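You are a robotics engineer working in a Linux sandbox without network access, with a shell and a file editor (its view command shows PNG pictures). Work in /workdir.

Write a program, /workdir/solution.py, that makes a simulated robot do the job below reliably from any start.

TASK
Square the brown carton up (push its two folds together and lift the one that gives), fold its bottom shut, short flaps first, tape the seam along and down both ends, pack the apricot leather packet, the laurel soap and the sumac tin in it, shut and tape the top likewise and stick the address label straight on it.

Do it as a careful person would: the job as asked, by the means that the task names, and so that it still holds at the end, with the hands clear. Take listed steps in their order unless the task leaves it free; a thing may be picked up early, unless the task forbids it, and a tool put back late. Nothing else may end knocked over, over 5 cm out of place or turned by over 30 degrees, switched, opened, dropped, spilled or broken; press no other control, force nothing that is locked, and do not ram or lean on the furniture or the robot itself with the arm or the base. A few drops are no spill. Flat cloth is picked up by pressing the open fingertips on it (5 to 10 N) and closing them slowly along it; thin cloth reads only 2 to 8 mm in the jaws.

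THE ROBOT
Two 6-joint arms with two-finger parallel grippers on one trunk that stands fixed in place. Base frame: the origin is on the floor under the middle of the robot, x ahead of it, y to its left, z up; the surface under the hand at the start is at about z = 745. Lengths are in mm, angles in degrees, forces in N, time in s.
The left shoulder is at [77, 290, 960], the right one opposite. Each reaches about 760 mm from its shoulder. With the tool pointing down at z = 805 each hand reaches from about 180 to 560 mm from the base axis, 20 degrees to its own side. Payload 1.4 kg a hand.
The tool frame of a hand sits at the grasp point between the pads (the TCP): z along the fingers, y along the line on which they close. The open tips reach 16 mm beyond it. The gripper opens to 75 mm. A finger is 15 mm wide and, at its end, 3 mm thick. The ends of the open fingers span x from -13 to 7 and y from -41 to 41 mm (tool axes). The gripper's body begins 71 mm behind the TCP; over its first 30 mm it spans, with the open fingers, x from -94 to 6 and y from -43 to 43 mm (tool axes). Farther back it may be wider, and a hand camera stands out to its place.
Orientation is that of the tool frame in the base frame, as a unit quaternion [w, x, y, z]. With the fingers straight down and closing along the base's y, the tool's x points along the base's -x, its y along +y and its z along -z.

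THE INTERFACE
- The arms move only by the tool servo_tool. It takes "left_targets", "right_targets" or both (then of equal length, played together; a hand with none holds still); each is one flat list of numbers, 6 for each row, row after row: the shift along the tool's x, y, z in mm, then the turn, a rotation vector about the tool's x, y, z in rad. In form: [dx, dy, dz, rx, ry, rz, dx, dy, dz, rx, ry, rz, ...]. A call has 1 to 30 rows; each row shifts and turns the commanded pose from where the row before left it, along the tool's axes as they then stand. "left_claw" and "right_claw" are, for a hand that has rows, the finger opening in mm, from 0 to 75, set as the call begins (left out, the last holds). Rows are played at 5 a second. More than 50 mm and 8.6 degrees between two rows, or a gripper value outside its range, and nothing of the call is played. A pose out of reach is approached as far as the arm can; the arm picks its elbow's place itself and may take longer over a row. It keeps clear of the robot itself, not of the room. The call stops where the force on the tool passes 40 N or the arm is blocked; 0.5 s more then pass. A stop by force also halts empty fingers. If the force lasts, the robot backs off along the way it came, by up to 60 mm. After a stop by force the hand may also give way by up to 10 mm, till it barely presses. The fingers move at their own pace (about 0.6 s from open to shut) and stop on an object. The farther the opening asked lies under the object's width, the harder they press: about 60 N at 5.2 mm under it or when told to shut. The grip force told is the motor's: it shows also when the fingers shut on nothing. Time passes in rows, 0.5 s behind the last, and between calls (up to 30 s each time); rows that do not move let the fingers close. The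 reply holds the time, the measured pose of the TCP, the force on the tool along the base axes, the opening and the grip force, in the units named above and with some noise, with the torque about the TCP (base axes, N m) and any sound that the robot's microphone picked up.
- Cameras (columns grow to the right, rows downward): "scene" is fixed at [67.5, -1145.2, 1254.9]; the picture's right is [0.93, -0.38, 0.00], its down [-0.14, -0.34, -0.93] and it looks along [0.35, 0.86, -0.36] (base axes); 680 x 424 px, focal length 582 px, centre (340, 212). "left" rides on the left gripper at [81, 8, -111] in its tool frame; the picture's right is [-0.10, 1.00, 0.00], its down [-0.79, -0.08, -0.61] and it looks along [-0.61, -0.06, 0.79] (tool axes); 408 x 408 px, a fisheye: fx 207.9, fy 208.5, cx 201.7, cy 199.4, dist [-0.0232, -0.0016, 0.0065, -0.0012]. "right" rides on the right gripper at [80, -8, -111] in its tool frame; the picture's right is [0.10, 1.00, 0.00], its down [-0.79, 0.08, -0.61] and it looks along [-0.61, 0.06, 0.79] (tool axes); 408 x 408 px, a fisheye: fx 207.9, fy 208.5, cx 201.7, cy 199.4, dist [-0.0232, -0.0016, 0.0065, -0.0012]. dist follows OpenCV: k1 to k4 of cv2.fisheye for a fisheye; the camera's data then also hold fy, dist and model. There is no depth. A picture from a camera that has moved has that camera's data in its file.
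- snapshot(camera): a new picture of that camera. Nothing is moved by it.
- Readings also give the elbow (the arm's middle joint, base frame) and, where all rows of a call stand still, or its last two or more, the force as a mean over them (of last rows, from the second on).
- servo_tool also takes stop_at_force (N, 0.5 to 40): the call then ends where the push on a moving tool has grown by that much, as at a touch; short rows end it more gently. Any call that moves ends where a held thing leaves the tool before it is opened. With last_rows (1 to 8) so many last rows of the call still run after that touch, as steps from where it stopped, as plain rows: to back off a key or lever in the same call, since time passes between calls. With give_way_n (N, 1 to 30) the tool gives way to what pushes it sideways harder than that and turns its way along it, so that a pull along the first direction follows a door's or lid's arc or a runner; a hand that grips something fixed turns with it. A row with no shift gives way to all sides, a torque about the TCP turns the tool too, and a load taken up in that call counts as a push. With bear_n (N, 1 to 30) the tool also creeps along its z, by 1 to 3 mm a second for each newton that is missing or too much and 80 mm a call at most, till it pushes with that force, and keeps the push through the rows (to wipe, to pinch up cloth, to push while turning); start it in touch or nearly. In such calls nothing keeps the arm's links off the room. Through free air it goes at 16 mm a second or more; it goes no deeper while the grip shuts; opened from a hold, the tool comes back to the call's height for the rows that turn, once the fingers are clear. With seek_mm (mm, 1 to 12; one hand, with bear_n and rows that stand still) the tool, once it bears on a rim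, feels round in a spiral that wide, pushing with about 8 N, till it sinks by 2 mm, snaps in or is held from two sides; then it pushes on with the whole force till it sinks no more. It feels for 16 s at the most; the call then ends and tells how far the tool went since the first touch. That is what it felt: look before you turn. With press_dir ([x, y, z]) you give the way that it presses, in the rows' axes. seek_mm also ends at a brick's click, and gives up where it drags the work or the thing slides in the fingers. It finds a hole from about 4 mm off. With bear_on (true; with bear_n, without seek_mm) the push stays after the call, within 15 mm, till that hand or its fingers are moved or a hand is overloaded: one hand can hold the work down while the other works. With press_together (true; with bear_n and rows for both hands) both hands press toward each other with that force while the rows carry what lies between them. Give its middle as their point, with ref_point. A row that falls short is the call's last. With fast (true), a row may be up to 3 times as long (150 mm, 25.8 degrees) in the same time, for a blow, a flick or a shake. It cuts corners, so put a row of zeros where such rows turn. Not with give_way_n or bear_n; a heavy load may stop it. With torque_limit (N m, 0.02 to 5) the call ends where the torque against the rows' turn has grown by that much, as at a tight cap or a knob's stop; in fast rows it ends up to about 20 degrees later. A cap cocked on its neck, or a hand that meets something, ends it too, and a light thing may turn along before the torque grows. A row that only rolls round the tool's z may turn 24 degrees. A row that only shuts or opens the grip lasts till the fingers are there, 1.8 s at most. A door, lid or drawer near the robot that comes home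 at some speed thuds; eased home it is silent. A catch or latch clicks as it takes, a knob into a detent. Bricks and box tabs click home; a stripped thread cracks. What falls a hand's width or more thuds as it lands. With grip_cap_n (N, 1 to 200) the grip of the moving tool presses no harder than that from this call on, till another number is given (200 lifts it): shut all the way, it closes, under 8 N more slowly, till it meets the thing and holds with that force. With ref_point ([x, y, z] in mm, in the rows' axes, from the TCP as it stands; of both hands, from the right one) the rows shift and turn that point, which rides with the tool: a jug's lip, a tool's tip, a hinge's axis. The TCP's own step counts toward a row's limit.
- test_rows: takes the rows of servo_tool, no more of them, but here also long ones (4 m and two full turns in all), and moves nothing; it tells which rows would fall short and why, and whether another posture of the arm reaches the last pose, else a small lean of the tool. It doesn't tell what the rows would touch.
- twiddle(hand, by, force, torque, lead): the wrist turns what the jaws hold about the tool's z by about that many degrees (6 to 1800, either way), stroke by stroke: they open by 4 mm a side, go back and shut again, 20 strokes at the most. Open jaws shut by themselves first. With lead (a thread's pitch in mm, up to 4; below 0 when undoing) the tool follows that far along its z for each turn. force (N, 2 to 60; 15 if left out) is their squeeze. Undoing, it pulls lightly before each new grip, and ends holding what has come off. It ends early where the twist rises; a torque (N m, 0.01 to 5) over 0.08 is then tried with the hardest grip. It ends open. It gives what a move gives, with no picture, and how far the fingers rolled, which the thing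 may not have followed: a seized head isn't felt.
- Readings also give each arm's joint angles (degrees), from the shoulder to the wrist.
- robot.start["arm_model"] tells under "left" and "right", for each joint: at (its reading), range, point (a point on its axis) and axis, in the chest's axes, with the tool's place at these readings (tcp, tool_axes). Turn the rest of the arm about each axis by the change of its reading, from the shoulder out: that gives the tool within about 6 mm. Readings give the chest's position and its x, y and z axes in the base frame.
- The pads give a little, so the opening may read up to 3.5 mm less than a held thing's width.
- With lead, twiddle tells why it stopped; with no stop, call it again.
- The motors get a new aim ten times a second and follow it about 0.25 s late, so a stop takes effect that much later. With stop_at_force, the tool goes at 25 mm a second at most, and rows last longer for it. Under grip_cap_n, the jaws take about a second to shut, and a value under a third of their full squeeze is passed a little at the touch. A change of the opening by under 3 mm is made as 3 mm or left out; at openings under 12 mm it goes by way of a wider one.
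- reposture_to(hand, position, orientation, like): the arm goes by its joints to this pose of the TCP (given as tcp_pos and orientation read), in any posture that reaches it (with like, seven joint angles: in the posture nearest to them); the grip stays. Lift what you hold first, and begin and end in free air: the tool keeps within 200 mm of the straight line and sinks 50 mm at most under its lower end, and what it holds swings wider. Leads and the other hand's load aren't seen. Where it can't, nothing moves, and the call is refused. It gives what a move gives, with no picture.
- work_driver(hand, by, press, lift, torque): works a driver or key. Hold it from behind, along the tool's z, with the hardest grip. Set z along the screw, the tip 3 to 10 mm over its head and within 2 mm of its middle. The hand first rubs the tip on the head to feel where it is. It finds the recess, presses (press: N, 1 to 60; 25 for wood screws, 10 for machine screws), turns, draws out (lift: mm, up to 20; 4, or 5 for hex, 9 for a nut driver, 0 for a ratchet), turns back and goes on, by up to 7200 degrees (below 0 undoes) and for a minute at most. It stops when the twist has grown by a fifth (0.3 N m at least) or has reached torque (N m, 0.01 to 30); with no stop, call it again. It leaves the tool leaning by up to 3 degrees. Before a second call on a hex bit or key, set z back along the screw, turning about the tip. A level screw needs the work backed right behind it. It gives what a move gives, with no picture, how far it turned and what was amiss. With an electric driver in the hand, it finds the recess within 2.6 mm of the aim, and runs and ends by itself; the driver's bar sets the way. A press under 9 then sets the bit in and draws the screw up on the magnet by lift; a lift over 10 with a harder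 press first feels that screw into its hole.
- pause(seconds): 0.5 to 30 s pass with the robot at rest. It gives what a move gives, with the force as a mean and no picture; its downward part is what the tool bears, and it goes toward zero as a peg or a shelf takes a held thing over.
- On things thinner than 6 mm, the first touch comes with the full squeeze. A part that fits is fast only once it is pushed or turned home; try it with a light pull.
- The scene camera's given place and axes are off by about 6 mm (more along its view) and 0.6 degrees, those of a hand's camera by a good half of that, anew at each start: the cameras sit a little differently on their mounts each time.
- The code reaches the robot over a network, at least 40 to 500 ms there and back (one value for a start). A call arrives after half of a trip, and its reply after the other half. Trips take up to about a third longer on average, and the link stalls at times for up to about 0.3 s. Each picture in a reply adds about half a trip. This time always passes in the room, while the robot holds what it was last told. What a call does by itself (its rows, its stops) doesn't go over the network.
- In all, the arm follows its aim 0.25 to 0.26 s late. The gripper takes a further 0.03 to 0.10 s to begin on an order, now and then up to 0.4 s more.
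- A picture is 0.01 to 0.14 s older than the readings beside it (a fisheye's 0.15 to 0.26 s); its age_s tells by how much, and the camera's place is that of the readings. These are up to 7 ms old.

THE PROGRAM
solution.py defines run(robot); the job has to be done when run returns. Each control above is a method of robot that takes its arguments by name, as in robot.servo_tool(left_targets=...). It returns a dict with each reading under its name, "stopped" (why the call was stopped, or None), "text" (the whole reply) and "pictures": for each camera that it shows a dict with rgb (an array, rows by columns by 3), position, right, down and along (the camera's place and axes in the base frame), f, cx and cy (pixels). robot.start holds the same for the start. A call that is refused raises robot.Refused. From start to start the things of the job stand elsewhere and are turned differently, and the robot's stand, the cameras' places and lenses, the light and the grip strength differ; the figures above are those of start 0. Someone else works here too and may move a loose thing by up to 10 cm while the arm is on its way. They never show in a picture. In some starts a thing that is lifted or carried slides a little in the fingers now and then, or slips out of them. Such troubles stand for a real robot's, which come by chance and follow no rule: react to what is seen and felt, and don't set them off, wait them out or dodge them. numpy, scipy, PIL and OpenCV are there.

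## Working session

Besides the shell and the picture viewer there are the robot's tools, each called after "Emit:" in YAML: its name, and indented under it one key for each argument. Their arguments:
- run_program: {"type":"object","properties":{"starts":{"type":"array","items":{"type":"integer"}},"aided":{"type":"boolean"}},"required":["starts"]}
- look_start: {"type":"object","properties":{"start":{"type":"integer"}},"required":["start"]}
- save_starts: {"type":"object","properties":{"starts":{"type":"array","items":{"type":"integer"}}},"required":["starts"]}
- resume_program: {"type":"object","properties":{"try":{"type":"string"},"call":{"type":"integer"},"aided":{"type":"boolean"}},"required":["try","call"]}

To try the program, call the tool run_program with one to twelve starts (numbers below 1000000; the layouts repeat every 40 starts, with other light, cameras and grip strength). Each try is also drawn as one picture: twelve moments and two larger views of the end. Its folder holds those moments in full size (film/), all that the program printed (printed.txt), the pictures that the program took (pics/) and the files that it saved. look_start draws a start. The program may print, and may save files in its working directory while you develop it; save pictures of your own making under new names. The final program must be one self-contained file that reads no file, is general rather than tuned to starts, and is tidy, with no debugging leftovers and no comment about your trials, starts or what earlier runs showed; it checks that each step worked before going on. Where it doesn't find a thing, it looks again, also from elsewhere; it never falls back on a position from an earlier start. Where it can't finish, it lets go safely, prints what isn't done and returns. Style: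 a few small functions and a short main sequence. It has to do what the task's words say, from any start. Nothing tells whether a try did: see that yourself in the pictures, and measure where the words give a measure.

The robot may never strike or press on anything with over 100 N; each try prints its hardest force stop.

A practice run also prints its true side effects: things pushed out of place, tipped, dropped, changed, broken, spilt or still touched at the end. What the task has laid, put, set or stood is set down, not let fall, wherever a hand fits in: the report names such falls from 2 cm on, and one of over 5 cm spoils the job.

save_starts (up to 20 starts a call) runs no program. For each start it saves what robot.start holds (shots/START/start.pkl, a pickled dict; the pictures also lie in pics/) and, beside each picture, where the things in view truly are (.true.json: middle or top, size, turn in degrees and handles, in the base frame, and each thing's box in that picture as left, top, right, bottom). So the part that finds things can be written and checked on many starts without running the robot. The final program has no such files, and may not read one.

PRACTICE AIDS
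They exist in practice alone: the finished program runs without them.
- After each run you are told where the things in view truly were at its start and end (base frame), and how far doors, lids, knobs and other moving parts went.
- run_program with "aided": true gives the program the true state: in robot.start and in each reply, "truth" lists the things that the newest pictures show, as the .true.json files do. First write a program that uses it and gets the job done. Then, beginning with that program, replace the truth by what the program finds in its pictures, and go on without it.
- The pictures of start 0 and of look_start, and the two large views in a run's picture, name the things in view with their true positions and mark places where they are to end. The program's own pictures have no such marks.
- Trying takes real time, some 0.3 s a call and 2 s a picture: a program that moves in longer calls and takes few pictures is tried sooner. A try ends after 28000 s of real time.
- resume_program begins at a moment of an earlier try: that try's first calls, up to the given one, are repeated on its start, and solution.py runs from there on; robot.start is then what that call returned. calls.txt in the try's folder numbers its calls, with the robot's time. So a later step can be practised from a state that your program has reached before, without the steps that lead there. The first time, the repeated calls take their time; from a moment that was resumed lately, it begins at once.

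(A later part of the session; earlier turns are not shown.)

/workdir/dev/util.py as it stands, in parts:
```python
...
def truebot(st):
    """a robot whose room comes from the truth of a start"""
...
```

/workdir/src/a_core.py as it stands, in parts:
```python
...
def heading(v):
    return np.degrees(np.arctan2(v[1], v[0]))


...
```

```bash
cd /workdir; cat src/i_turn.py src/k_label.py dev/devkit.py; cat dev/e38.py
```

```text
# ---------------------------------------------------------------- turning the carton over

PLACE = pose([437, -70, TABLE + 59.3], rz(14))


def tumbling(bot, to, angle, s, lift):
    """The carton's pose part of the way to a place, while it tips forward, this far above the table."""
    B, known = bot.known["box"], bot.known
    swing = wrap(heading(to[:3, 1]) - heading(B[:3, 1]))
    T = pose(B[:3, 3] + s * (to[:3, 3] - B[:3, 3]), rz(s * swing) @ B[:3, :3] @ ry(s * angle))
    lowest = outline(panels(T, known["upper"], known["lower"], known["corner"]))[0][:, 2].min()
    return shifted(T, (TABLE + lift - lowest) * UP)


def tipped(T, edge, angle):
    """The pose T tipped back by the angle about a crosswise edge."""
    return T @ pose(edge, ry(-angle)) @ pose(-np.array(edge))


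def lay_on_end(bot):
    """Takes the carton between a pad of each hand, near an upper corner, and lets it turn onto its far end."""
    def hands(steps, out=0):
        ways = {side: [] for side in SIDES}
        for (T, angle), (side, sign, *rolls) in itertools.product(steps, (("left", 1, -30, -14), ("right", -1, -65, -15))):
            R = rz(heading(T[:3, 1]) - 90) @ ry(np.interp(angle, [0, 60], rolls)) @ hand(-90 * sign, 57, 90 * sign)
            ways[side].append(tip(at(T, [-88, (78.6 + out) * sign, 22]), R, y=-37.5 * np.sign(R[2, 1])))
        return ways

    def squeeze(T, force, down=0):
        return dict(left_push=-force * T[:3, 1] - down * UP, right_push=force * T[:3, 1] - down * UP)

    B, end, edge = bot.known["box"], pose([525, -70, TABLE + 113.6], rz(-3) @ ry(90)), [113.6, 0, -130.5]
    start = {side: way[0] for side, way in hands([(B, 0)], 18).items()}
    for side, arm in bot.arm.items():
        arm.carry(contact=(-1, -37.5 * np.sign(start[side][2, 1]), 16))
    bot.meet(**start, claws=(75, 75))
    bot.move(**hands([(B, 0)]), speed=30)
    bot.move(**hands([(B, 0)]), **squeeze(B, 6), hold=3)
    tips = [at(arm.true(), arm.contact) for arm in bot.arm.values()]
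    print("span", at(inv(B), tips))
    snap(bot, "grip")
    if abs((tips[0] - tips[1]) @ B[:3, 1] - 157) > 15:
        raise Trouble("the carton is not between the hands")
    way = [(tumbling(bot, tipped(end, edge, 30), 60, s, 10), 60 * s) for s in np.linspace(0, 1, 7)[1:]]
    bot.move(**hands(way[:3]), **squeeze(way[2][0], 6, -0.4), speed=50, spin=20)
    snap(bot, "mid")
    bot.move(**hands(way[3:]), **squeeze(end, 6, -0.4), speed=50, spin=20, hold=2)
    snap(bot, "up")
    bot.move(**hands([(tipped(end, edge, angle), 90) for angle in (30, 22, 15)]), **squeeze(end, 5), speed=40)
    snap(bot, "15")
    bot.move(**hands([(tipped(end, edge, angle), 90) for angle in (7, 0)]), **squeeze(end, 5, 1), speed=40, hold=2)
    snap(bot, "end")
    bot.move(**hands([(end, 90)]), **squeeze(end, 0), hold=3)
    bot.move(**hands([(end, 90)], 18), speed=40)
    for arm in bot.arm.values():
        arm.carry()
    note_box(bot, end @ pose([0, 0, -18], ry(180)), [0] * 4, [90] * 4, 180 - bot.known["corner"])
    snap(bot, "free")


def set_upright(bot):
    """Takes the carton by a top flap and sets it on its bottom; for the last part it turns in a loose grip."""
    def holding(T, skew):
        return pinch(flap(T, "left", bot.known["upper"][2], bot.known["corner"]), skew, 41, 20)

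    def tip_to(angle):
        return tipped(PLACE, [-113.6, 0, -59.3], angle)

    B = bot.known["box"]
    bot.meet(back(holding(B, -12), 48), REST, (40, None))
    bot.move(left=holding(B, -12), speed=50, hold=1)
    if bot.grip("left", 0, 6, grip_cap_n=30) < 1.5:
        raise Trouble("the flap is not between the fingers")
    bot.arm["left"].carry(0.8, at(inv(holding(B, -12)), B[:3, 3]))
    snap(bot, "gripped")
    bot.move(left=[holding(tumbling(bot, tip_to(32), 58, s, 20), -12) for s in np.linspace(0, 1, 6)], speed=80, spin=25)
    snap(bot, "tipped")
    bot.move(left=holding(tip_to(32), -12), speed=30)
    bot.arm["left"].carry()
    bot.move(left=[holding(tip_to(angle), 20 - angle) for angle in (32, 24, 16)], left_push=-UP, speed=30, grip_cap_n=4)
    snap(bot, "pivot")
    bot.move(left=[holding(tip_to(angle), 20 - angle) for angle in (8, 0)], left_push=-2 * UP, speed=30, hold=2)
    snap(bot, "down")
    bot.move(left=holding(PLACE, 20), left_push=0 * UP, grip_cap_n=200, left_claw=34, hold=3)
    bot.move(left=back(holding(PLACE, 20), 60))
    note_box(bot, PLACE, bot.known["upper"])


def turn_over(bot):
    lay_on_end(bot)
    print(see_box(bot), bot.known["box"][:3, 3])
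    set_upright(bot)
    print(see_box(bot), bot.known["box"][:3, 3], heading(bot.known["box"][:3, 0]))


# ---------------------------------------------------------------- the label

SHEET = [lying(0, 0, 0, 62, 100, 0)]
# The pinches that let the left hand lay the label along the seam: the hand's angle to the label's length, and its roll.
PINCHES = [(-65, -90), (80, 90), (-80, -90), (-45, -90), (65, 90), (95, 90), (-40, 90), (-20, -90), (0, -90),
           (110, 90), (-95, -90), (122, 90), (-108, -90)]


def dipped(T, angle):
    """The pose of a level hand, one finger above the other, with its fingers pointing down by the angle."""
    return tip(at(T, [-1, 0, 16]), turn(np.cross(UP, T[:3, 2]), angle) @ T[:3, :3])


def take_label(bot):
    """Pinches the corner of the label's free end and peels it off; returns the label's pose in the hand."""
    def ways():
        for dip, (about, roll) in itertools.product((15, 25, 35, 45), PINCHES):
            corner = [np.clip(about / 3, -14, 14), np.interp(abs(about), [20, 45], [-34, -38]), 0]
            grip = dipped(tip(at(L, corner), L[:3, :3] @ hand(90 + about, 90, roll)), dip)
            way_in = unit(L[:3, 1] * 1.5 + grip[:3, 2] * [1, 1, 0] * (abs(about) < 100))
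            yield [shifted(grip, -32 * way_in), grip, shifted(grip, L[:3, :3] @ [0, -25, 65])]

    see(bot, "left", "label")
    L = bot.known["label"] @ pose([0, 0, 78])
    bot.grip("left", 30)
    bot.room["label"] = [block(L @ pose([0, 37, -36]), 120, 110, 75)]
    before, grip, after = bot.choose("left", ways(), enough=8)
    print("grip", (inv(L) @ grip)[:3, 2].round(2))
    bot.go("left", before)
    bot.settle("left", before)
    bot.move(left=grip, speed=30, hold=2)
    snap(bot, "in", ("left",))
    bot.grip("left", 0, 6)
    bot.move(left=after, speed=25)
    held = inv(tip(at(grip, [-1, 0, 16]), axes(grip[:3, 2] * [1, 1, 0], grip[:3, 0]))) @ L
    bot.arm["left"].carry(load=[(*at(held, [x, y, 0]), 18) for x in (-17, 17) for y in (-35, 0, 35)])
    snap(bot, "peeled", ("left",))
    return held


def lay_label(bot, held):
    """Holds the label over the left flap, sees with the other camera how it lies, and lowers it square to the seam."""
    def hands(dip):
        B = bot.known["box"]
        T = max((B @ pose([0, 39, 60], rz(about)) @ inv(held) for about in (90, -90)),
                key=lambda T: T[:3, 2] @ B[:3, :2] @ [0.4, -1])
        rise = 80 * rz(heading(T[:3, 2])) @ [1 - np.cos(np.radians(dip)), 0, np.sin(np.radians(dip))]
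        return [shifted(dipped(T, dip), by) for by in (rise + 30 * UP, rise, 12 * UP)]

    left = bot.arm["left"]
    load = left.load
    left.carry()
    way = bot.choose("left", map(hands, (16, 22, 30, 10)), enough=5, least=-5)
    dip = np.degrees(np.arcsin(-way[0][2, 2]))
    left.carry(load=load)
    bot.go("left", way[0])
    left.carry()
    bot.settle("left", way[0])
    views = [peek(bot, "right", at(bot.known["box"], [0, 20, 60]), 230, rolls) for rolls in ((50, 30), (-50, -30))]
    B, quality = locate(views, bot.known["box"], panels(np.eye(4), [90] * 4, [90] * 4, bot.known["corner"]))
    note_box(bot, B, [90] * 4)
    seen, sure = locate(views, left.true() @ held, SHEET, (6, 6, 5, 6))
    print("dip", dip, quality, sure)
    held[:] = inv(left.true()) @ seen
    held[1, 3] = 0
    way = hands(dip)
    bot.settle("left", way[0])
    bot.move(left=way[1], speed=25, hold=1)
    snap(bot, "touch", ("right",))
    bot.move(left=shifted(way[2], -12 * UP), speed=15, hold=2)
    snap(bot, "down", ("right",))
    return at(inv(B), at(way[2], [-1, 0, 16]))


def smooth_label(bot, pinched):
    """Presses the label's free end down, lets go of the other, and strokes it flat from end to end."""
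    def on(x, z):
        return tip(at(B, [x * np.sign(-pinched[0]), 39, z]), B[:3, :3] @ hand(20, 20, -20), x=4)

    B, left = bot.known["box"], bot.arm["left"]
    bot.go("right", on(30, 105), 36)
    bot.arm["right"].carry(contact=(4, 0, 16))
    bot.move(right=on(30, 60), speed=30)
    bot.move(right=on(30, 59), right_push=-6 * UP, hold=2)
    snap(bot, "press", ("scene", "right"))
    bot.grip("left", 10)
    snap(bot, "open", ("right",))
    bot.move(left=shifted(left.goal, -45 * unit(left.goal[:3, 2] * [1, 1, 0])), speed=20)
    snap(bot, "out", ("scene", "right"))
    bot.move(left=shifted(back(left.goal, 40), 30 * UP))
    bot.go("left", REST)
    for width, xs in ((36, (-48,)), (50, (48,)), (14, (-48, 48))):
        bot.move(right=[on(x, 59) for x in xs], right_claw=width, speed=35)
    bot.move(right=on(48, 62), right_push=0 * UP, hold=1)
    bot.move(right=on(48, 110))
    bot.arm["right"].carry()
    snap(bot, "done", ("scene", "right"))


def stick_label(bot):
    smooth_label(bot, lay_label(bot, take_label(bot)))

# ---- development only
import pickle, os, time
np.set_printoptions(precision=1, suppress=True, linewidth=200)
class Spy:
    """counts calls, logs replies"""
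    def __init__(s, robot): s.r = robot; s.start = robot.start; s.n = 0; s.log = []; s.last = {}; s.Refused = getattr(robot, 'Refused', Exception)
    def __getattr__(s, name):
        def call(**a):
            r = getattr(s.r, name)(**a); s.n += 1; s.last = r
            s.log.append((s.n, name, {k: v for k, v in r.items() if k != 'pictures'}))
            if r.get('stopped') or 'out of reach' in r['text']: print('  call', s.n, 'STOP', r['stopped'] or [l for l in r['text'].split('\n') if 'reach' in l])
            for l in r['text'].split('\n'):
                if 'sound' in l or 'heard' in l or 'microphone' in l: print('  call', s.n, l)
            return r
        return call
VIEWS = []
_look = Robot.look
def _spy_look(self, name):
    v = _look(self, name); v.n = self.robot.n; v.name = name; v.truth = self.robot.last.get('truth'); v.hands = {s: a.true() for s, a in self.arm.items()}
    if v.arm: v.motors, v.sense, v.aim = v.arm.motors, v.arm.sense, v.arm.aim
    VIEWS.append(v); return v
Robot.look = _spy_look
_send = Robot.send
def _spy_send(self, steps, options):
    ok = _send(self, steps, options); self.robot.log[-1][2]['sent'] = {s: a.sent for s, a in self.arm.items()}
    return ok
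Robot.send = _spy_send
def view_dict(v):
    d = dict(v.__dict__); d['arm'] = v.arm.side if v.arm else None; return d
def dump(g):
    pickle.dump(dict(views=[view_dict(v) for v in VIEWS], log=g.robot.log, arms={s: a.__dict__ for s, a in g.arm.items()}), open('log.pkl', 'wb'))
def checkpoint(g, name, **state):
    pickle.dump(dict(n=g.robot.n, arms={s: dict(a.__dict__) for s, a in g.arm.items()}, state=state, room=g.room, known=g.known), open(f'ck_{name}.pkl', 'wb'))
    print('checkpoint', name, 'at call', g.robot.n)
def fix_arm(a):
    a.twist = np.zeros((6, 4, 4)); a.twist[:, :3, :3] = np.cross(np.eye(3), a.axis[:, None]); a.twist[:, :3, 3] = np.cross(a.point, a.axis)
    a.load = getattr(a, 'load', []); a.rise = getattr(a, 'rise', 0.); a.tint = getattr(a, 'tint', np.array([.24, .36, 4.58]))
def restore(robot, path):
    d = pickle.load(open(path, 'rb')); g = Robot.__new__(Robot); g.robot = Spy(robot); g.robot.n = d['n']; g.reply = robot.start; g.arm = {}; g.heard = ''
    g.room = Robot(robot).room if 'arm_model' in robot.start else Robot(type('S', (), dict(start=pickle.load(open('/workdir/shots/0/start.pkl', 'rb'))))).room
    g.room.update(d.get('room', {})); g.known = d.get('known', {})
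    for s in SIDES:
        g.arm[s] = Arm.__new__(Arm); g.arm[s].push = np.zeros(3); g.arm[s].sense = np.zeros(6); g.arm[s].carry(); g.arm[s].__dict__.update(d['arms'][s])
        fix_arm(g.arm[s])
        if 'aim' not in d['arms'][s]: g.arm[s].aim = g.arm[s].aim_for(g.arm[s].row())
    return g, d['state']
def tell(g, tag=''):
    out = [tag]
    for s, a in g.arm.items():
        out.append(f"{s[0]} {a.true()[:3,3].round()} e{(a.true()[:3,3]-a.goal[:3,3]).round()} a{gap(a.true(),a.goal)[1]:.0f} F{a.force.round()} w{a.width:.0f}")
    print(g.robot.n, *out)
SHORT = {'back bottom flap': 'Bb', 'front bottom flap': 'Fb', 'left bottom flap': 'Lb', 'right bottom flap': 'Rb', 'back top flap': 'Bt', 'front top flap': 'Ft', 'left top flap': 'Lt', 'right top flap': 'Rt', 'left wall': 'L', 'right wall': 'R', 'back wall': 'B'}
KNOWN = {}
def carton_truth(g, tag=''):
    out = []
    for t in g.robot.last.get('truth') or []:
        KNOWN[t['name']] = t
        n = t['name'].replace('brown carton', '').strip()
        if n in SHORT: out.append(f"{SHORT[n]}{t['now']:.0f}")
        elif n == '': out.append(f"C{np.array(t['centre']).astype(int)}y{t['yaw']:.0f}t{t.get('tilt')}")
    print('   ', tag, *sorted(out))
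def snap(g, tag='', cams=('scene',)):
    for c in cams: v = g.look(c); v.tag = tag
    tell(g, tag); carton_truth(g)
def tip_at(g, s, x=-1.0, y=0.0): return at(g.arm[s].true(), [x, y, 16])

def aim(g, side, eye, target, up=(1, 0, 0), off=22):
    """tool pose whose camera is at eye and has the target 'off' degrees above the picture's centre"""
    z = unit(np.subtract(target, eye)); R = axes(z, -np.asarray(up, float)) @ ry(37.6 - off)
    return pose(np.asarray(eye, float) - R @ [81, 8 if side == 'left' else -8, -111], R)
def tell(g, tag=''):
    out = [tag]
    for s, a in g.arm.items():
        if s in QUIET: continue
        out.append(f"{s[0]} {at(a.true(), a.contact).round()} e{(at(a.true(), a.contact)-at(a.goal, a.contact)).round()} a{gap(a.true(),a.goal)[1]:.0f} P{a.felt()} w{a.width:.0f}")
    print(g.robot.n, *out)
QUIET = set()
def carton_truth(g, tag='', seen={}):
    out = []
    for t in g.robot.last.get('truth') or []:
        KNOWN[t['name']] = t
        n = t['name'].replace('brown carton', '').strip()
        if n in SHORT: k, s = SHORT[n], f"{t['now']:.0f}"
        elif n == '' or 'tray' not in n and 'door' not in n and n != 'inside' and 'centre' in t: k, s = n[-5:] or 'C', f"{np.array(t['centre']).astype(int)}y{t.get('yaw',0):.0f}t{t.get('tilt')}"
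        else: continue
        if seen.get(k) != s.replace('-0', '0'): out.append(k + s)
        seen[k] = s.replace('-0', '0')
    if out: print('   ', tag, *sorted(out))
_fit = fit
def fit(views, model, spread):
    x, q = _fit(views, model, spread); FITS.append(([v.n for v in views], model(x), model(0 * x)))
    if VERBOSE: print('      fit', [v.n for v in views][-4:], x, round(q, 2))
    return x, q
FITS = []; VERBOSE = True
_dump = dump
def dump(g):
    _dump(g); pickle.dump(FITS, open('fits.pkl', 'wb'))
def stages(robot, *steps, ck=None):
    global VERBOSE
    g = restore(robot, f'/workdir/runs/{ck}.pkl')[0] if ck else Robot(Spy(robot))
    try:
        for step in steps:
            VERBOSE = step is not survey
            step(g); checkpoint(g, step.__name__); tell(g); carton_truth(g)
    except Trouble as e:
        print('TROUBLE', e); snap(g, 'trouble')
    finally: dump(g)
def best_view(g, side, p, normal, n=6000):
    """a posture whose camera sees the point p on a surface with this normal"""
    arm = g.arm[side]; lo, hi = arm.limits(); rng = np.random.default_rng(0); sgn = 1 if side == 'left' else -1
    def score(q):
        F = arm.chain(q)[0]; eye = F[:, :3, :3] @ [81, 8 * sgn, -111] + F[:, :3, 3]; d = p - eye; dist = np.linalg.norm(d, axis=1); d /= dist[:, None]
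        loc = np.einsum('nij,ni->nj', F[:, :3, :3], d); off = np.degrees(np.arccos(loc @ unit([-.2, 0, .98])))
        return np.minimum(-(d @ normal), .8) / np.maximum(dist, 150) * 200 - np.maximum(off - 18, 0) * .02 - np.maximum(30 - g.clearance(side, q), 0) * .05
    q = rng.uniform(np.maximum(lo + 6, [-60, -50, 25, -80, 0, -115]), np.minimum(hi - 6, [80, 80, 160, 85, 180, 115]), (n, 6)); s = score(q)
    for sc in (10, 6, 3, 2):
        q = np.clip(np.repeat(q[np.argsort(-s)[:10]], 100, 0) + rng.normal(0, sc, (1000, 6)), np.maximum(lo + 6, [-90, -90, 25, -90, -90, -115]), hi - 6); s = score(q)
    print('view score', s.max().round(2), q[s.argmax()].round()); return q[s.argmax()]
def inspect(g):
    """pictures of both end walls and the top"""
    B = g.known['box']; g.go('left', REST)
    for side, p, n in (('right', [-114, 0, 10], -B[:3, 0]), ('right', [114, 0, 10], B[:3, 0]), ('right', [0, 0, 59], UP)):
        try: g.go(side, best_view(g, side, at(B, p), n), hold=2); g.look(side).tag = 'inspect'
        except Trouble as e: print(e)
    print([t for t in g.robot.last.get('truth') or [] if 'address' in t['name']])
def run(robot): stages(robot, stick_label, inspect, ck='076_start14/ck_put_gun')
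```

```bash
cd /workdir; grep -hE "^(gun|label|soap|tin|packet) \[" runs/*/printed.txt | awk '{print $1, $(NF-1), $NF}' | sort | awk '{printf "%s %.2f %.2f\n",$1,$2,$3}' | uniq | column -c 160 | head -30; ls runs | tail -8
```

```text
070_start14
071_start14
072_start14
073_start14
074_start14
075_start14
076_start14
077_start14
```

```bash
cd /workdir; cat dev/dry.py dev/util.py | head -190; ls dev | tr '\n' ' '
```

```text
"""Dry run: kinematic stand-in for the robot, to catch unreachable poses."""
import sys,pickle,json,numpy as np,os
from scipy.spatial.transform import Rotation as Rot
ns={}; exec(compile(open('/workdir/solution.py').read(),'solution','exec'),ns)
ns['calibrate']=lambda a,v:9999
ST=int(sys.argv[1])%40
_aim=ns['Arm'].aim_for
def _dry_aim(s,row):
    w,s.weight=s.weight,0; a=_aim(s,np.r_[row[:6],0,0,0,row[9:]]); s.weight=w; return a
ns['Arm'].aim_for=_dry_aim
def _truth():
    T={}
    for c in ('scene','left','right'):
        for t in json.load(open(f'/workdir/shots/{ST}/pics/000_{c}.true.json'))['things']: T[t['name']]=t
    P=lambda t,o=(0,0,0):ns['pose']([*t.get('centre',t.get('top'))[:2],745],ns['rz'](t['yaw']))@ns['pose'](o)
    return dict(carton=P(T['brown carton inside'],[0,50,0]),gun=P(T['red tape gun'],[23,7,0]) if 'red tape gun' in T else P(T['laurel soap'])@ns['pose']([0,0,0],ns['rz'](86))@ns['pose']([87,-120,0]),label=P(T['address label']),soap=P(T['laurel soap']),tin=P(T['sumac tin']),packet=P(T['apricot leather packet']))
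TR=_truth(); BOT=[]
_init=ns['Robot'].__init__
def init(s,r): _init(s,r); BOT.append(s)
ns['Robot'].__init__=init
ns['find']=lambda views,name,**k:(BOT[-1].known.get(name,TR[name]),1.2,.6)
ns['fit']=lambda views,model,spread:(np.zeros(len(spread)),.6)
ns['learn_tint']=lambda *a:None
ns['spot']=lambda *a,**k:(1,ns['pose']([max(TR['carton'][0,3]+190,660),TR['carton'][1,3]-75,745]))
_sr=ns['survey_room']
def sr(bot,views):
    _sr(bot,views[:1]); bot.room['wall']=[ns['block'](ns['pose']([400,max(470,TR['label'][1,3]+120,TR['packet'][1,3]+60)+145,1000]),1600,200,1200)]
ns['survey_room']=sr
ns['handle_rim']=lambda v:np.array([[[150,100]],[[250,100]],[[250,250]],[[150,250]]],np.int32).repeat(6,0)
ns['check_gun']=lambda bot:(0,None)
ns['Robot'].heard=property(lambda s:'rip snap',lambda s,v:None)
class Fake:
    def __init__(s,st):
        s.start=pickle.load(open(f'/workdir/shots/{st%40}/start.pkl','rb')); s.r=dict(s.start); s.w=dict(left=75,right=75); s.n=0
        s.K={h:ns['Arm'](s.start,h) for h in ('left','right')}
        s.T={h:s.K[h].told for h in s.K}; s.q={h:s.K[h].zero.copy() for h in s.K}
    def balls(s,h):
        F,p,d=s.K[h].chain(s.q[h]); w=s.w[h]/2
        L=[('cam',(81,8 if h=='left' else -8,-111),23),('stalk',(35,0,-118),10),('cyl',(-44,0,-130),30),('cyl',(-44,0,-100),32),('j5',(-44,0,-166),33)]
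        L+=[('body',(x,y,-72),24) for x in (-18,-45,-73) for y in (-21,21)]+[('fing',(-1,k*w,10),6) for k in (-1,1)]+[('fing',(-15,k*(w+4),-22),16) for k in (-1,1)]+[('fing',(-30,k*(w+8),-48),20) for k in (-1,1)]
        B=[(n,ns['at'](F,c),r) for n,c,r in L]+[('j5m',p[4]+d[4]*10,36),('j4',p[3],38)]
        B+=[('fore',c,34) for c in np.linspace(p[2],p[3],6)]+[('upper',c,42) for c in np.linspace(p[1],p[2],6)]
        return B
    def servo_tool(s,**a):
        r=dict(s.r,pictures={},text=''); s.n+=1; said=set()
        def say(key,*t):
            if key not in said: said.add(key); print('DRY: call',s.n,key,*t)
        for h in s.K: s.w[h]=a.get(h+'_claw',s.w[h]); r[h+"_grip_width"]=s.K[h].width=max(s.w[h],3)
        rows={h:np.reshape(a[h+'_targets'],(-1,6)) for h in s.K if h+'_targets' in a}
        for i in range(len(next(iter(rows.values())))):
            for h in rows:
                row=rows[h][i]
                assert np.linalg.norm(row[:3])<50 and np.linalg.norm(row[3:])<np.radians(8.6),row
                s.T[h]=s.T[h]@ns['pose'](row[:3],Rot.from_rotvec(row[3:]).as_matrix())
                s.q[h],e=s.K[h].ik(s.T[h],s.q[h])
                if e>6: say('short '+h,s.T[h][:3,3],s.q[h],round(e))
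            B={h:s.balls(h) for h in s.K}
            for h in rows:
                for n,c,rad in B[h]:
                    if n not in ('upper','fore') and np.hypot(max(c[0]-165,0),max(c[2]-885,0))<rad: say('body '+h+' '+n,c.round(),s.T[h][:3,3].round())
                    if n!='fing' and c[2]-rad<735: say('table '+h+' '+n,c.round())
            for h in rows:
                cen,rr=s.K[h].balls(s.q[h])
                for name in BOT[-1].room:
                    if name in ('table','trunk','carton','packet','soap','tin','gun') and (name in ('table','trunk','carton') or s.w[h]>45) or name in getattr(BOT[-1],'skip',()): continue
                    d=(BOT[-1].spaces(cen,[n for n in BOT[-1].room if n!=name])-rr).min()
                    if d<(-8 if name=='trays' else 0): say('room '+h+' '+name,round(d),s.T[h][:3,3].round())
            g=min((np.linalg.norm(c-c2)-r1-r2,n,n2) for n,c,r1 in B['left'] for n2,c2,r2 in B['right'])
            if g[0]<12: say('arms '+g[1]+'-'+g[2],round(g[0]),s.T['left'][:3,3].round(),s.T['right'][:3,3].round())
        for h in s.K:
            x,y,z,w=Rot.from_matrix(s.T[h][:3,:3]).as_quat()
            r[h+'_tcp_pos']=s.T[h][:3,3].copy(); r[h+'_orientation']=[w,x,y,z]; r[h+'_joint angles']=np.insert(s.q[h],2,0)
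        s.r=r; return r
    def snapshot(s,camera): s.n+=1; return dict(pictures={camera:s.start['pictures'][camera]},text='',stopped=None,truth=[])
    def pause(s,seconds): s.n+=1; return s.r
ns['KNOWN'].update({k:dict(centre=[478,-118,756],now=0) for k in ('brown carton back wall','brown carton left wall')})
for c in ('scene','left','right'):
    for t in json.load(open(f'/workdir/shots/{int(sys.argv[1])%40}/pics/000_{c}.true.json'))['things']: ns['KNOWN'][t['name']]=t
f=Fake(int(sys.argv[1]))
_r=ns['restore']
def restore(robot,path):
    g,st=_r(robot,path); BOT.append(g)
    for h,a in g.arm.items(): a.sent=a.order(a.row());f.T[h]=a.sent;f.q[h]=a.motors;f.w[h]=a.width;f.n=g.robot.n
    return g,st
ns['restore']=restore
os.chdir('/tmp'); ns['run'](f)
import sys,json,glob,os
for _f in sorted(glob.glob('/workdir/src/[a-y]_*.py')): exec(compile(open(_f).read(),_f,'exec'))
import pickle
np.set_printoptions(precision=1, suppress=True, linewidth=200)
def start(st): return pickle.load(open(f'/workdir/shots/{st%40}/start.pkl','rb'))
def truth(st):
    T={}
    for c in ('scene','left','right'):
        for t in json.load(open(f'/workdir/shots/{st%40}/pics/000_{c}.true.json'))['things']: T[t['name']]=t
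    return T
def line(im,v,A,B,f=1,col=(0,255,0)):
    uv=(v.pixels(np.linspace(A,B,20))+.5)*f-.5
    cv2.polylines(im,[np.round(np.clip(uv,-5000,5000)*16).astype(np.int32)],False,col,1,cv2.LINE_AA,4)
def big(v,f): return cv2.resize(v.rgb[:,:,::-1],None,fx=f,fy=f,interpolation=cv2.INTER_CUBIC if f>=1 else cv2.INTER_AREA)
def grid(ims,n):
    h=max(i.shape[0] for i in ims); w=max(i.shape[1] for i in ims)
    ims=[cv2.copyMakeBorder(i,0,h-i.shape[0],0,w-i.shape[1],0) for i in ims]
    while len(ims)%n: ims.append(ims[0]*0)
    return np.vstack([np.hstack(ims[i:i+n]) for i in range(0,len(ims),n)])
def lastrun(k=-1): return sorted(glob.glob('/workdir/runs/*_start*'),key=lambda s:(int(s.split('/')[-1].split('_')[0]),os.path.getmtime(s)))[k]
def fix_arm(a):
    a.twist = np.zeros((6, 4, 4)); a.twist[:, :3, :3] = np.cross(np.eye(3), a.axis[:, None]); a.twist[:, :3, 3] = np.cross(a.point, a.axis)
    a.load = getattr(a, 'load', []); a.rise = getattr(a, 'rise', 0.); a.tint = getattr(a, 'tint', np.array([.24, .36, 4.58]))
def fakebot(st=14):
    return Robot(type('S',(),dict(start=start(st))))
def load(d=None):
    d=d or lastrun()
    if not d.startswith('/'): d=sorted(glob.glob('/workdir/runs/'+d+'*'))[0]
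    L=pickle.load(open(d+'/log.pkl','rb'));arms={}
    for s in SIDES: arms[s]=Arm.__new__(Arm);arms[s].__dict__.update(L['arms'][s]);fix_arm(arms[s])
    V=[]
    for x in L['views']:
        v=View.__new__(View);v.__dict__.update(x);v.arm=arms.get(x['arm']);v.balls=getattr(v,'balls',[]);v.covered=getattr(v,'covered',[]);V.append(v)
    return V,arms,L['log']
def label(im,t):
    im=np.ascontiguousarray(im);cv2.putText(im,str(t),(4,16),0,.55,(0,0,0),3);cv2.putText(im,str(t),(4,16),0,.55,(0,255,255),1);return im
def ortho(v,B,x0,x1,y0,y1,z,res=.5,step=20):
    X,Y=np.meshgrid(np.arange(x0,x1,res),np.arange(y1,y0,-res))
    im=cv2.remap(np.ascontiguousarray(v.rgb[:,:,::-1]),v.pixels(at(B,np.dstack([X,Y,X*0+z]))).astype(np.float32),None,cv2.INTER_CUBIC)
    for x in range(int(np.ceil(x0/step))*step,x1,step):
        for y in range(int(np.ceil(y0/step))*step,y1,step): cv2.circle(im,(int((x-x0)/res),int((y1-y)/res)),2 if x%100==0 and y%100==0 else 1,(255,255,0),-1)
        cv2.putText(im,str(x),(int((x-x0)/res)-10,10),0,.35,(255,255,255))
    for y in range(int(np.ceil(y0/step))*step,y1,step): cv2.putText(im,str(y),(0,int((y1-y)/res)+4),0,.35,(255,255,255))
    return im
def save(im,n='a'): cv2.imwrite(f'/workdir/v/{n}.png',im)
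def sheet(d=None,n=4,crop=(100,60,560,424),f=.8,sel=None,name='a'):
    V,_,_=load(d);ims=[]
    for v in (V if sel is None else V[sel]):
        if v.arm is None: im=v.rgb[crop[1]:crop[3],crop[0]:crop[2],::-1]
        else: im=v.rgb[:crop[3]-crop[1],:,::-1]
        ims.append(label(cv2.resize(im,None,fx=f,fy=f,interpolation=cv2.INTER_AREA if f<1 else cv2.INTER_CUBIC),f"{v.n} {getattr(v,'tag','')}"))
    save(grid(ims,n),name)
def mosaic(V,x0,x1,y0,y1,z,res=1.,step=50):
    X,Y=np.meshgrid(np.arange(x0,x1,res),np.arange(y1,y0,-res)); st=[]
    for v in V:
        if v.arm is None: continue
        uv=v.pixels(np.dstack([X,Y,X*0+z])).astype(np.float32)
        im=cv2.remap(v.rgb,uv,None,cv2.INTER_CUBIC).astype(np.float32); im[cv2.remap(v.clear(),uv,None,cv2.INTER_NEAREST)==0]=np.nan; st.append(im)
    import warnings; warnings.simplefilter('ignore')
    im=np.nan_to_num(np.nanmedian(np.array(st),0)).astype(np.uint8)[:,:,::-1].copy()
    for x in range(int(np.ceil(x0/step))*step,x1,step):
        for y in range(int(np.ceil(y0/step))*step,y1,step): cv2.circle(im,(int((x-x0)/res),int((y1-y)/res)),1,(255,255,0),-1)
        cv2.putText(im,str(x),(int((x-x0)/res)-10,10),0,.35,(255,255,255))
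    for y in range(int(np.ceil(y0/step))*step,y1,step): cv2.putText(im,str(y),(0,int((y1-y)/res)+4),0,.35,(255,255,255))
    return im
STS=[0,1,5,8,9,11,14,18,21,33,35,37]
def alltruth(st,V=()):
    T=truth(st)
    for v in V:
        for t in v.truth or []: T[t['name']]=t
    if 'label feeder' not in T:
        t=T['address label']; T['label feeder']=dict(t,centre=at(pose(t['centre'],rz(t['yaw'])),[0,33,-38]))
    if 'brown carton' not in T:
        t=T['brown carton inside']; T['brown carton']=dict(t,centre=at(pose(t['top'],rz(t['yaw'])),[0,50,-76]))
    return T

def resurvey(st,run='043'):
    """recalibrates a stored survey with the present model"""
    V,arms,_=load(f'{run}_start{st}'); H=[v for v in V if v.arm][:24]
    for v in H: a=v.arm; v.q=v.motors+a.sag(v.motors)-a.FLEX*(v.aim-v.motors-v.sense*a.DRAG)/a.GIVE-a.LAG*v.sense; v.place()
    n=calibrate(list(arms.values()),H); return H,arms,alltruth(st,V),n
def overlay(v,parts,f=2,col=(0,255,0),im=None):
    im=big(v,f) if im is None else im; P,t=outline(parts); ok=visible(v,P,parts)
    for p in (v.pixels(P[ok])+.5)*f-.5: cv2.circle(im,tuple(np.round(p*16).astype(int).tolist()),14,col,-1,cv2.LINE_AA,4)
    return im

def showfits(run=None,sel=None,f=1.,n=4,maxv=4):
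    d=lastrun() if run is None else sorted(glob.glob('/workdir/runs/'+run+'*'))[0]
    V={v.n:v for v in load(d)[0]}; F=pickle.load(open(d+'/fits.pkl','rb')); ims=[]
    for i in (range(len(F)) if sel is None else sel):
        for k in F[i][0][:maxv]: ims.append(label(overlay(V[k],F[i][1],f)[:int(330*f)],f'{i}:{k}'))
    save(grid(ims,n))
def truebot(st):
    """a robot whose room comes from the truth of a start"""
    g=fakebot(st); T={}
    for d in sorted(glob.glob(f'/workdir/shots/{st%40}/pics/*.true.json')):
        for t in json.load(open(d))['things']: T[t['name']]=t
    P=lambda t,o=(0,0,0):pose([*t.get('centre',t.get('top'))[:2],745],rz(t['yaw']))@pose(o)
    K=dict(carton=P(T['brown carton inside'],[0,50,0]),gun=P(T['red tape gun'],[23,7,0]) if 'red tape gun' in T else P(T['laurel soap'])@pose([0,0,0],rz(86))@pose([87,-120,0]),label=P(T['address label']),soap=P(T['laurel soap']),tin=P(T['sumac tin']),packet=P(T['apricot leather packet']))
    for n,X in K.items(): note(g,n,shifted(X,[-12,0,0]))
    k=g.known
    g.room["trays"]=[block(k["gun"]@pose([-21,37,6]),340,250,12),block(k["label"]@pose([0,-42,6]),180,300,12)]
    g.room['stand']=[block(pose([max(K['carton'][0,3]+190,660)-12,K['carton'][1,3]-75,745])@pose([0,0,0],ry(12))@pose([70,0,150]),160,440,330)]
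    g.room['wall']=[block(pose([400,max(470,K['label'][1,3]+120,K['packet'][1,3]+60)+145,1000]),1600,200,1200)]
ba0.py ba1.py ba2.py ba3.py ba4.py ba5.py ba6.py base.py cam.py devkit.py dry.py e1.py e10.py e11.py e12.py e13.py e14.py e15.py e16.py e17.py e18.py e19.py e2.py e20.py e21.py e22.py e23.py e24.py e25.py e26.py e27.py e28.py e29.py e3.py e30.py e31.py e32.py e33.py e34.py e35.py e36.py e37.py e38.py e4.py e5.py e6.py e7.py e8.py e9.py fit0.py fit1.py fit2.py fr.py gen1.py go.sh k.py k1.py kin.py kp.py ly.py mk.sh ov.py ov2.py rig0.py s1.py s10.py s11.py s12.py s13.py s14.py s15.py s16.py s17.py s18.py s19.py s2.py s20.py s21.py s22.py s23.py s24.py s25.py s26.py s27.py s28.py s29.py s3.py s30.py s31.py s32.py s4.py s5.py s6.py s7.py s8.py s9.py t1.py t10.py t11.py t12.py t13.py t14.py t2.py t3.py t4.py t5.py t6.py t7.py t8.py t9.py tri.py tri2.py util.py 
```

```bash
cd /workdir; grep -hE "^(gun|label|soap|tin|packet) \[" runs/*/printed.txt | awk '{printf "%s %.2f %.2f\n",$1,$(NF-1),$NF}' | sort | uniq | tr '\n' ';'
```

```text
gun 1.32 0.59;gun 1.32 0.61;gun 1.34 0.59;gun 1.34 0.60;label 0.43 0.41;label 1.14 0.56;packet 1.16 0.67;packet 1.17 0.66;packet 1.19 0.68;packet 1.20 0.69;soap 1.17 0.68;soap 1.18 0.68;soap 1.24 0.73;tin 1.00 0.54;tin 1.28 0.62;
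```

```bash
cd /workdir/dev; cat > s33.py <<'E'
from util import *
for st in range(40):
    g=truebot(st); g=g[0] if isinstance(g,tuple) else g
    k=g.known
    print(f"{st:2d}",*[f"{n[:3]}({k[n][0,3]:.0f},{k[n][1,3]:.0f},{heading(k[n][:3,0]):.0f})" for n in ('carton','gun','label','packet','soap','tin')])
E
python3 s33.py
```

```text
 0 car(388,-17,-79) gun(441,-467,12) lab(461,246,-177) pac(453,384,-177) soa(331,-368,-74) tin(428,-346,-78)
 1 car(438,102,-90) gun(452,-327,4) lab(364,433,69) pac(493,384,69) soa(357,-213,-82) tin(456,-204,-86)
 2 car(407,-53,-91) gun(381,-507,5) lab(424,240,-106) pac(291,278,-106) soa(284,-395,-81) tin(384,-386,-85)
 3 car(412,-14,-106) gun(428,-493,-7) lab(488,230,-177) pac(481,368,-177) soa(356,-363,-93) tin(455,-374,-97)
 4 car(438,-17,-103) gun(451,-458,-6) lab(478,286,-79) pac(342,259,-79) soa(377,-330,-92) tin(476,-339,-96)
 5 car(438,-47,-82) gun(433,-485,-2) lab(613,275,-98) pac(477,293,-98) soa(350,-362,-88) tin(450,-364,-92)
 6 car(364,-69,-107) gun(370,-531,0) lab(579,300,-80) pac(443,277,-80) soa(283,-411,-86) tin(383,-409,-90)
 7 car(436,-18,-90) gun(499,-439,1) lab(323,285,172) pac(342,422,172) soa(410,-321,-85) tin(510,-317,-89)
 8 car(385,1,-77) gun(337,-410,-157) lab(279,319,84) pac(417,305,84) soa(463,-489,117) tin(371,-529,113)
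 9 car(517,141,-89) gun(478,-242,178) lab(619,465,-72) pac(488,423,-72) soa(560,-366,92) tin(460,-364,88)
10 car(414,-15,-93) gun(493,-445,-4) lab(323,330,125) pac(436,409,125) soa(415,-319,-90) tin(515,-324,-94)
11 car(443,123,-103) gun(459,-245,164) lab(668,429,-94) pac(531,440,-94) soa(510,-385,78) tin(413,-359,74)
12 car(492,-29,-87) gun(481,-461,4) lab(480,252,-163) pac(441,384,-163) soa(386,-347,-82) tin(486,-338,-86)
13 car(431,-5,-108) gun(426,-472,2) lab(415,278,111) pac(543,328,111) soa(335,-355,-84) tin(434,-349,-88)
14 car(484,-24,-90) gun(426,-488,-4) lab(415,255,-170) pac(390,390,-170) soa(348,-362,-90) tin(448,-366,-94)
15 car(431,-46,-96) gun(450,-492,-6) lab(469,239,176) pac(479,377,176) soa(376,-364,-92) tin(475,-372,-96)
16 car(484,-35,-102) gun(465,-485,-13) lab(442,330,25) pac(500,205,25) soa(407,-349,-99) tin(505,-369,-103)
17 car(447,-9,-114) gun(426,-488,-3) lab(599,296,-79) pac(463,269,-79) soa(345,-364,-89) tin(445,-367,-93)
18 car(438,2,-90) gun(470,-423,-2) lab(490,279,-90) pac(352,280,-90) soa(387,-300,-88) tin(487,-301,-92)
19 car(388,-22,-67) gun(472,-493,1) lab(358,342,-5) pac(346,205,-5) soa(383,-375,-85) tin(483,-371,-89)
20 car(429,-35,-94) gun(426,-465,1) lab(446,265,-135) pac(348,362,-135) soa(337,-347,-85) tin(437,-343,-89)
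21 car(473,213,-115) gun(422,-163,172) lab(535,541,102) pac(670,570,102) soa(492,-294,86) tin(393,-283,82)
22 car(461,-37,-96) gun(435,-482,-9) lab(383,260,135) pac(482,357,135) soa(368,-350,-95) tin(467,-363,-99)
23 car(432,-58,-118) gun(407,-508,-8) lab(364,242,94) pac(502,251,94) soa(338,-377,-94) tin(438,-388,-98)
24 car(493,-19,-70) gun(417,-480,-1) lab(440,340,-15) pac(403,207,-15) soa(332,-358,-87) tin(432,-357,-91)
25 car(407,-40,-80) gun(415,-496,-6) lab(399,290,81) pac(535,269,81) soa(341,-368,-92) tin(440,-376,-96)
26 car(438,2,-90) gun(445,-447,-7) lab(519,255,-157) pac(465,382,-157) soa(373,-317,-93) tin(473,-326,-97)
27 car(379,0,-100) gun(463,-456,7) lab(608,300,-88) pac(471,296,-88) soa(362,-347,-79) tin(461,-333,-83)
28 car(466,-11,-85) gun(477,-462,16) lab(369,271,92) pac(506,276,92) soa(360,-371,-70) tin(455,-342,-74)
29 car(426,-46,-104) gun(491,-506,-7) lab(457,314,79) pac(592,288,79) soa(419,-376,-93) tin(519,-386,-97)
30 car(382,-5,-79) gun(463,-461,7) lab(582,292,-94) pac(444,301,-94) soa(362,-352,-79) tin(461,-338,-83)
31 car(445,-12,-97) gun(442,-445,-7) lab(367,342,-15) pac(330,209,-15) soa(371,-315,-93) tin(470,-325,-97)
32 car(415,2,-85) gun(480,-467,8) lab(431,329,1) pac(434,192,1) soa(377,-360,-78) tin(476,-344,-82)
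33 car(485,83,-82) gun(442,-383,-12) lab(625,397,-94) pac(487,406,-94) soa(382,-248,-98) tin(480,-268,-102)
34 car(462,-13,-68) gun(513,-484,8) lab(485,326,-58) pac(367,254,-58) soa(410,-377,-78) tin(509,-360,-82)
35 car(561,169,-116) gun(483,-234,179) lab(533,527,-50) pac(427,438,-50) soa(567,-356,93) tin(467,-356,89)
36 car(428,-5,-92) gun(458,-431,-2) lab(570,320,-67) pac(444,265,-67) soa(375,-308,-88) tin(475,-309,-92)
37 car(461,238,-88) gun(410,-126,-175) lab(566,546,-78) pac(431,517,-78) soa(506,-239,99) tin(406,-250,95)
38 car(382,-47,-87) gun(500,-488,-1) lab(437,301,99) pac(573,323,99) soa(416,-367,-87) tin(516,-366,-91)
39 car(437,-39,-96) gun(432,-485,1) lab(492,292,90) pac(630,292,90) soa(343,-367,-85) tin(443,-362,-89)
```

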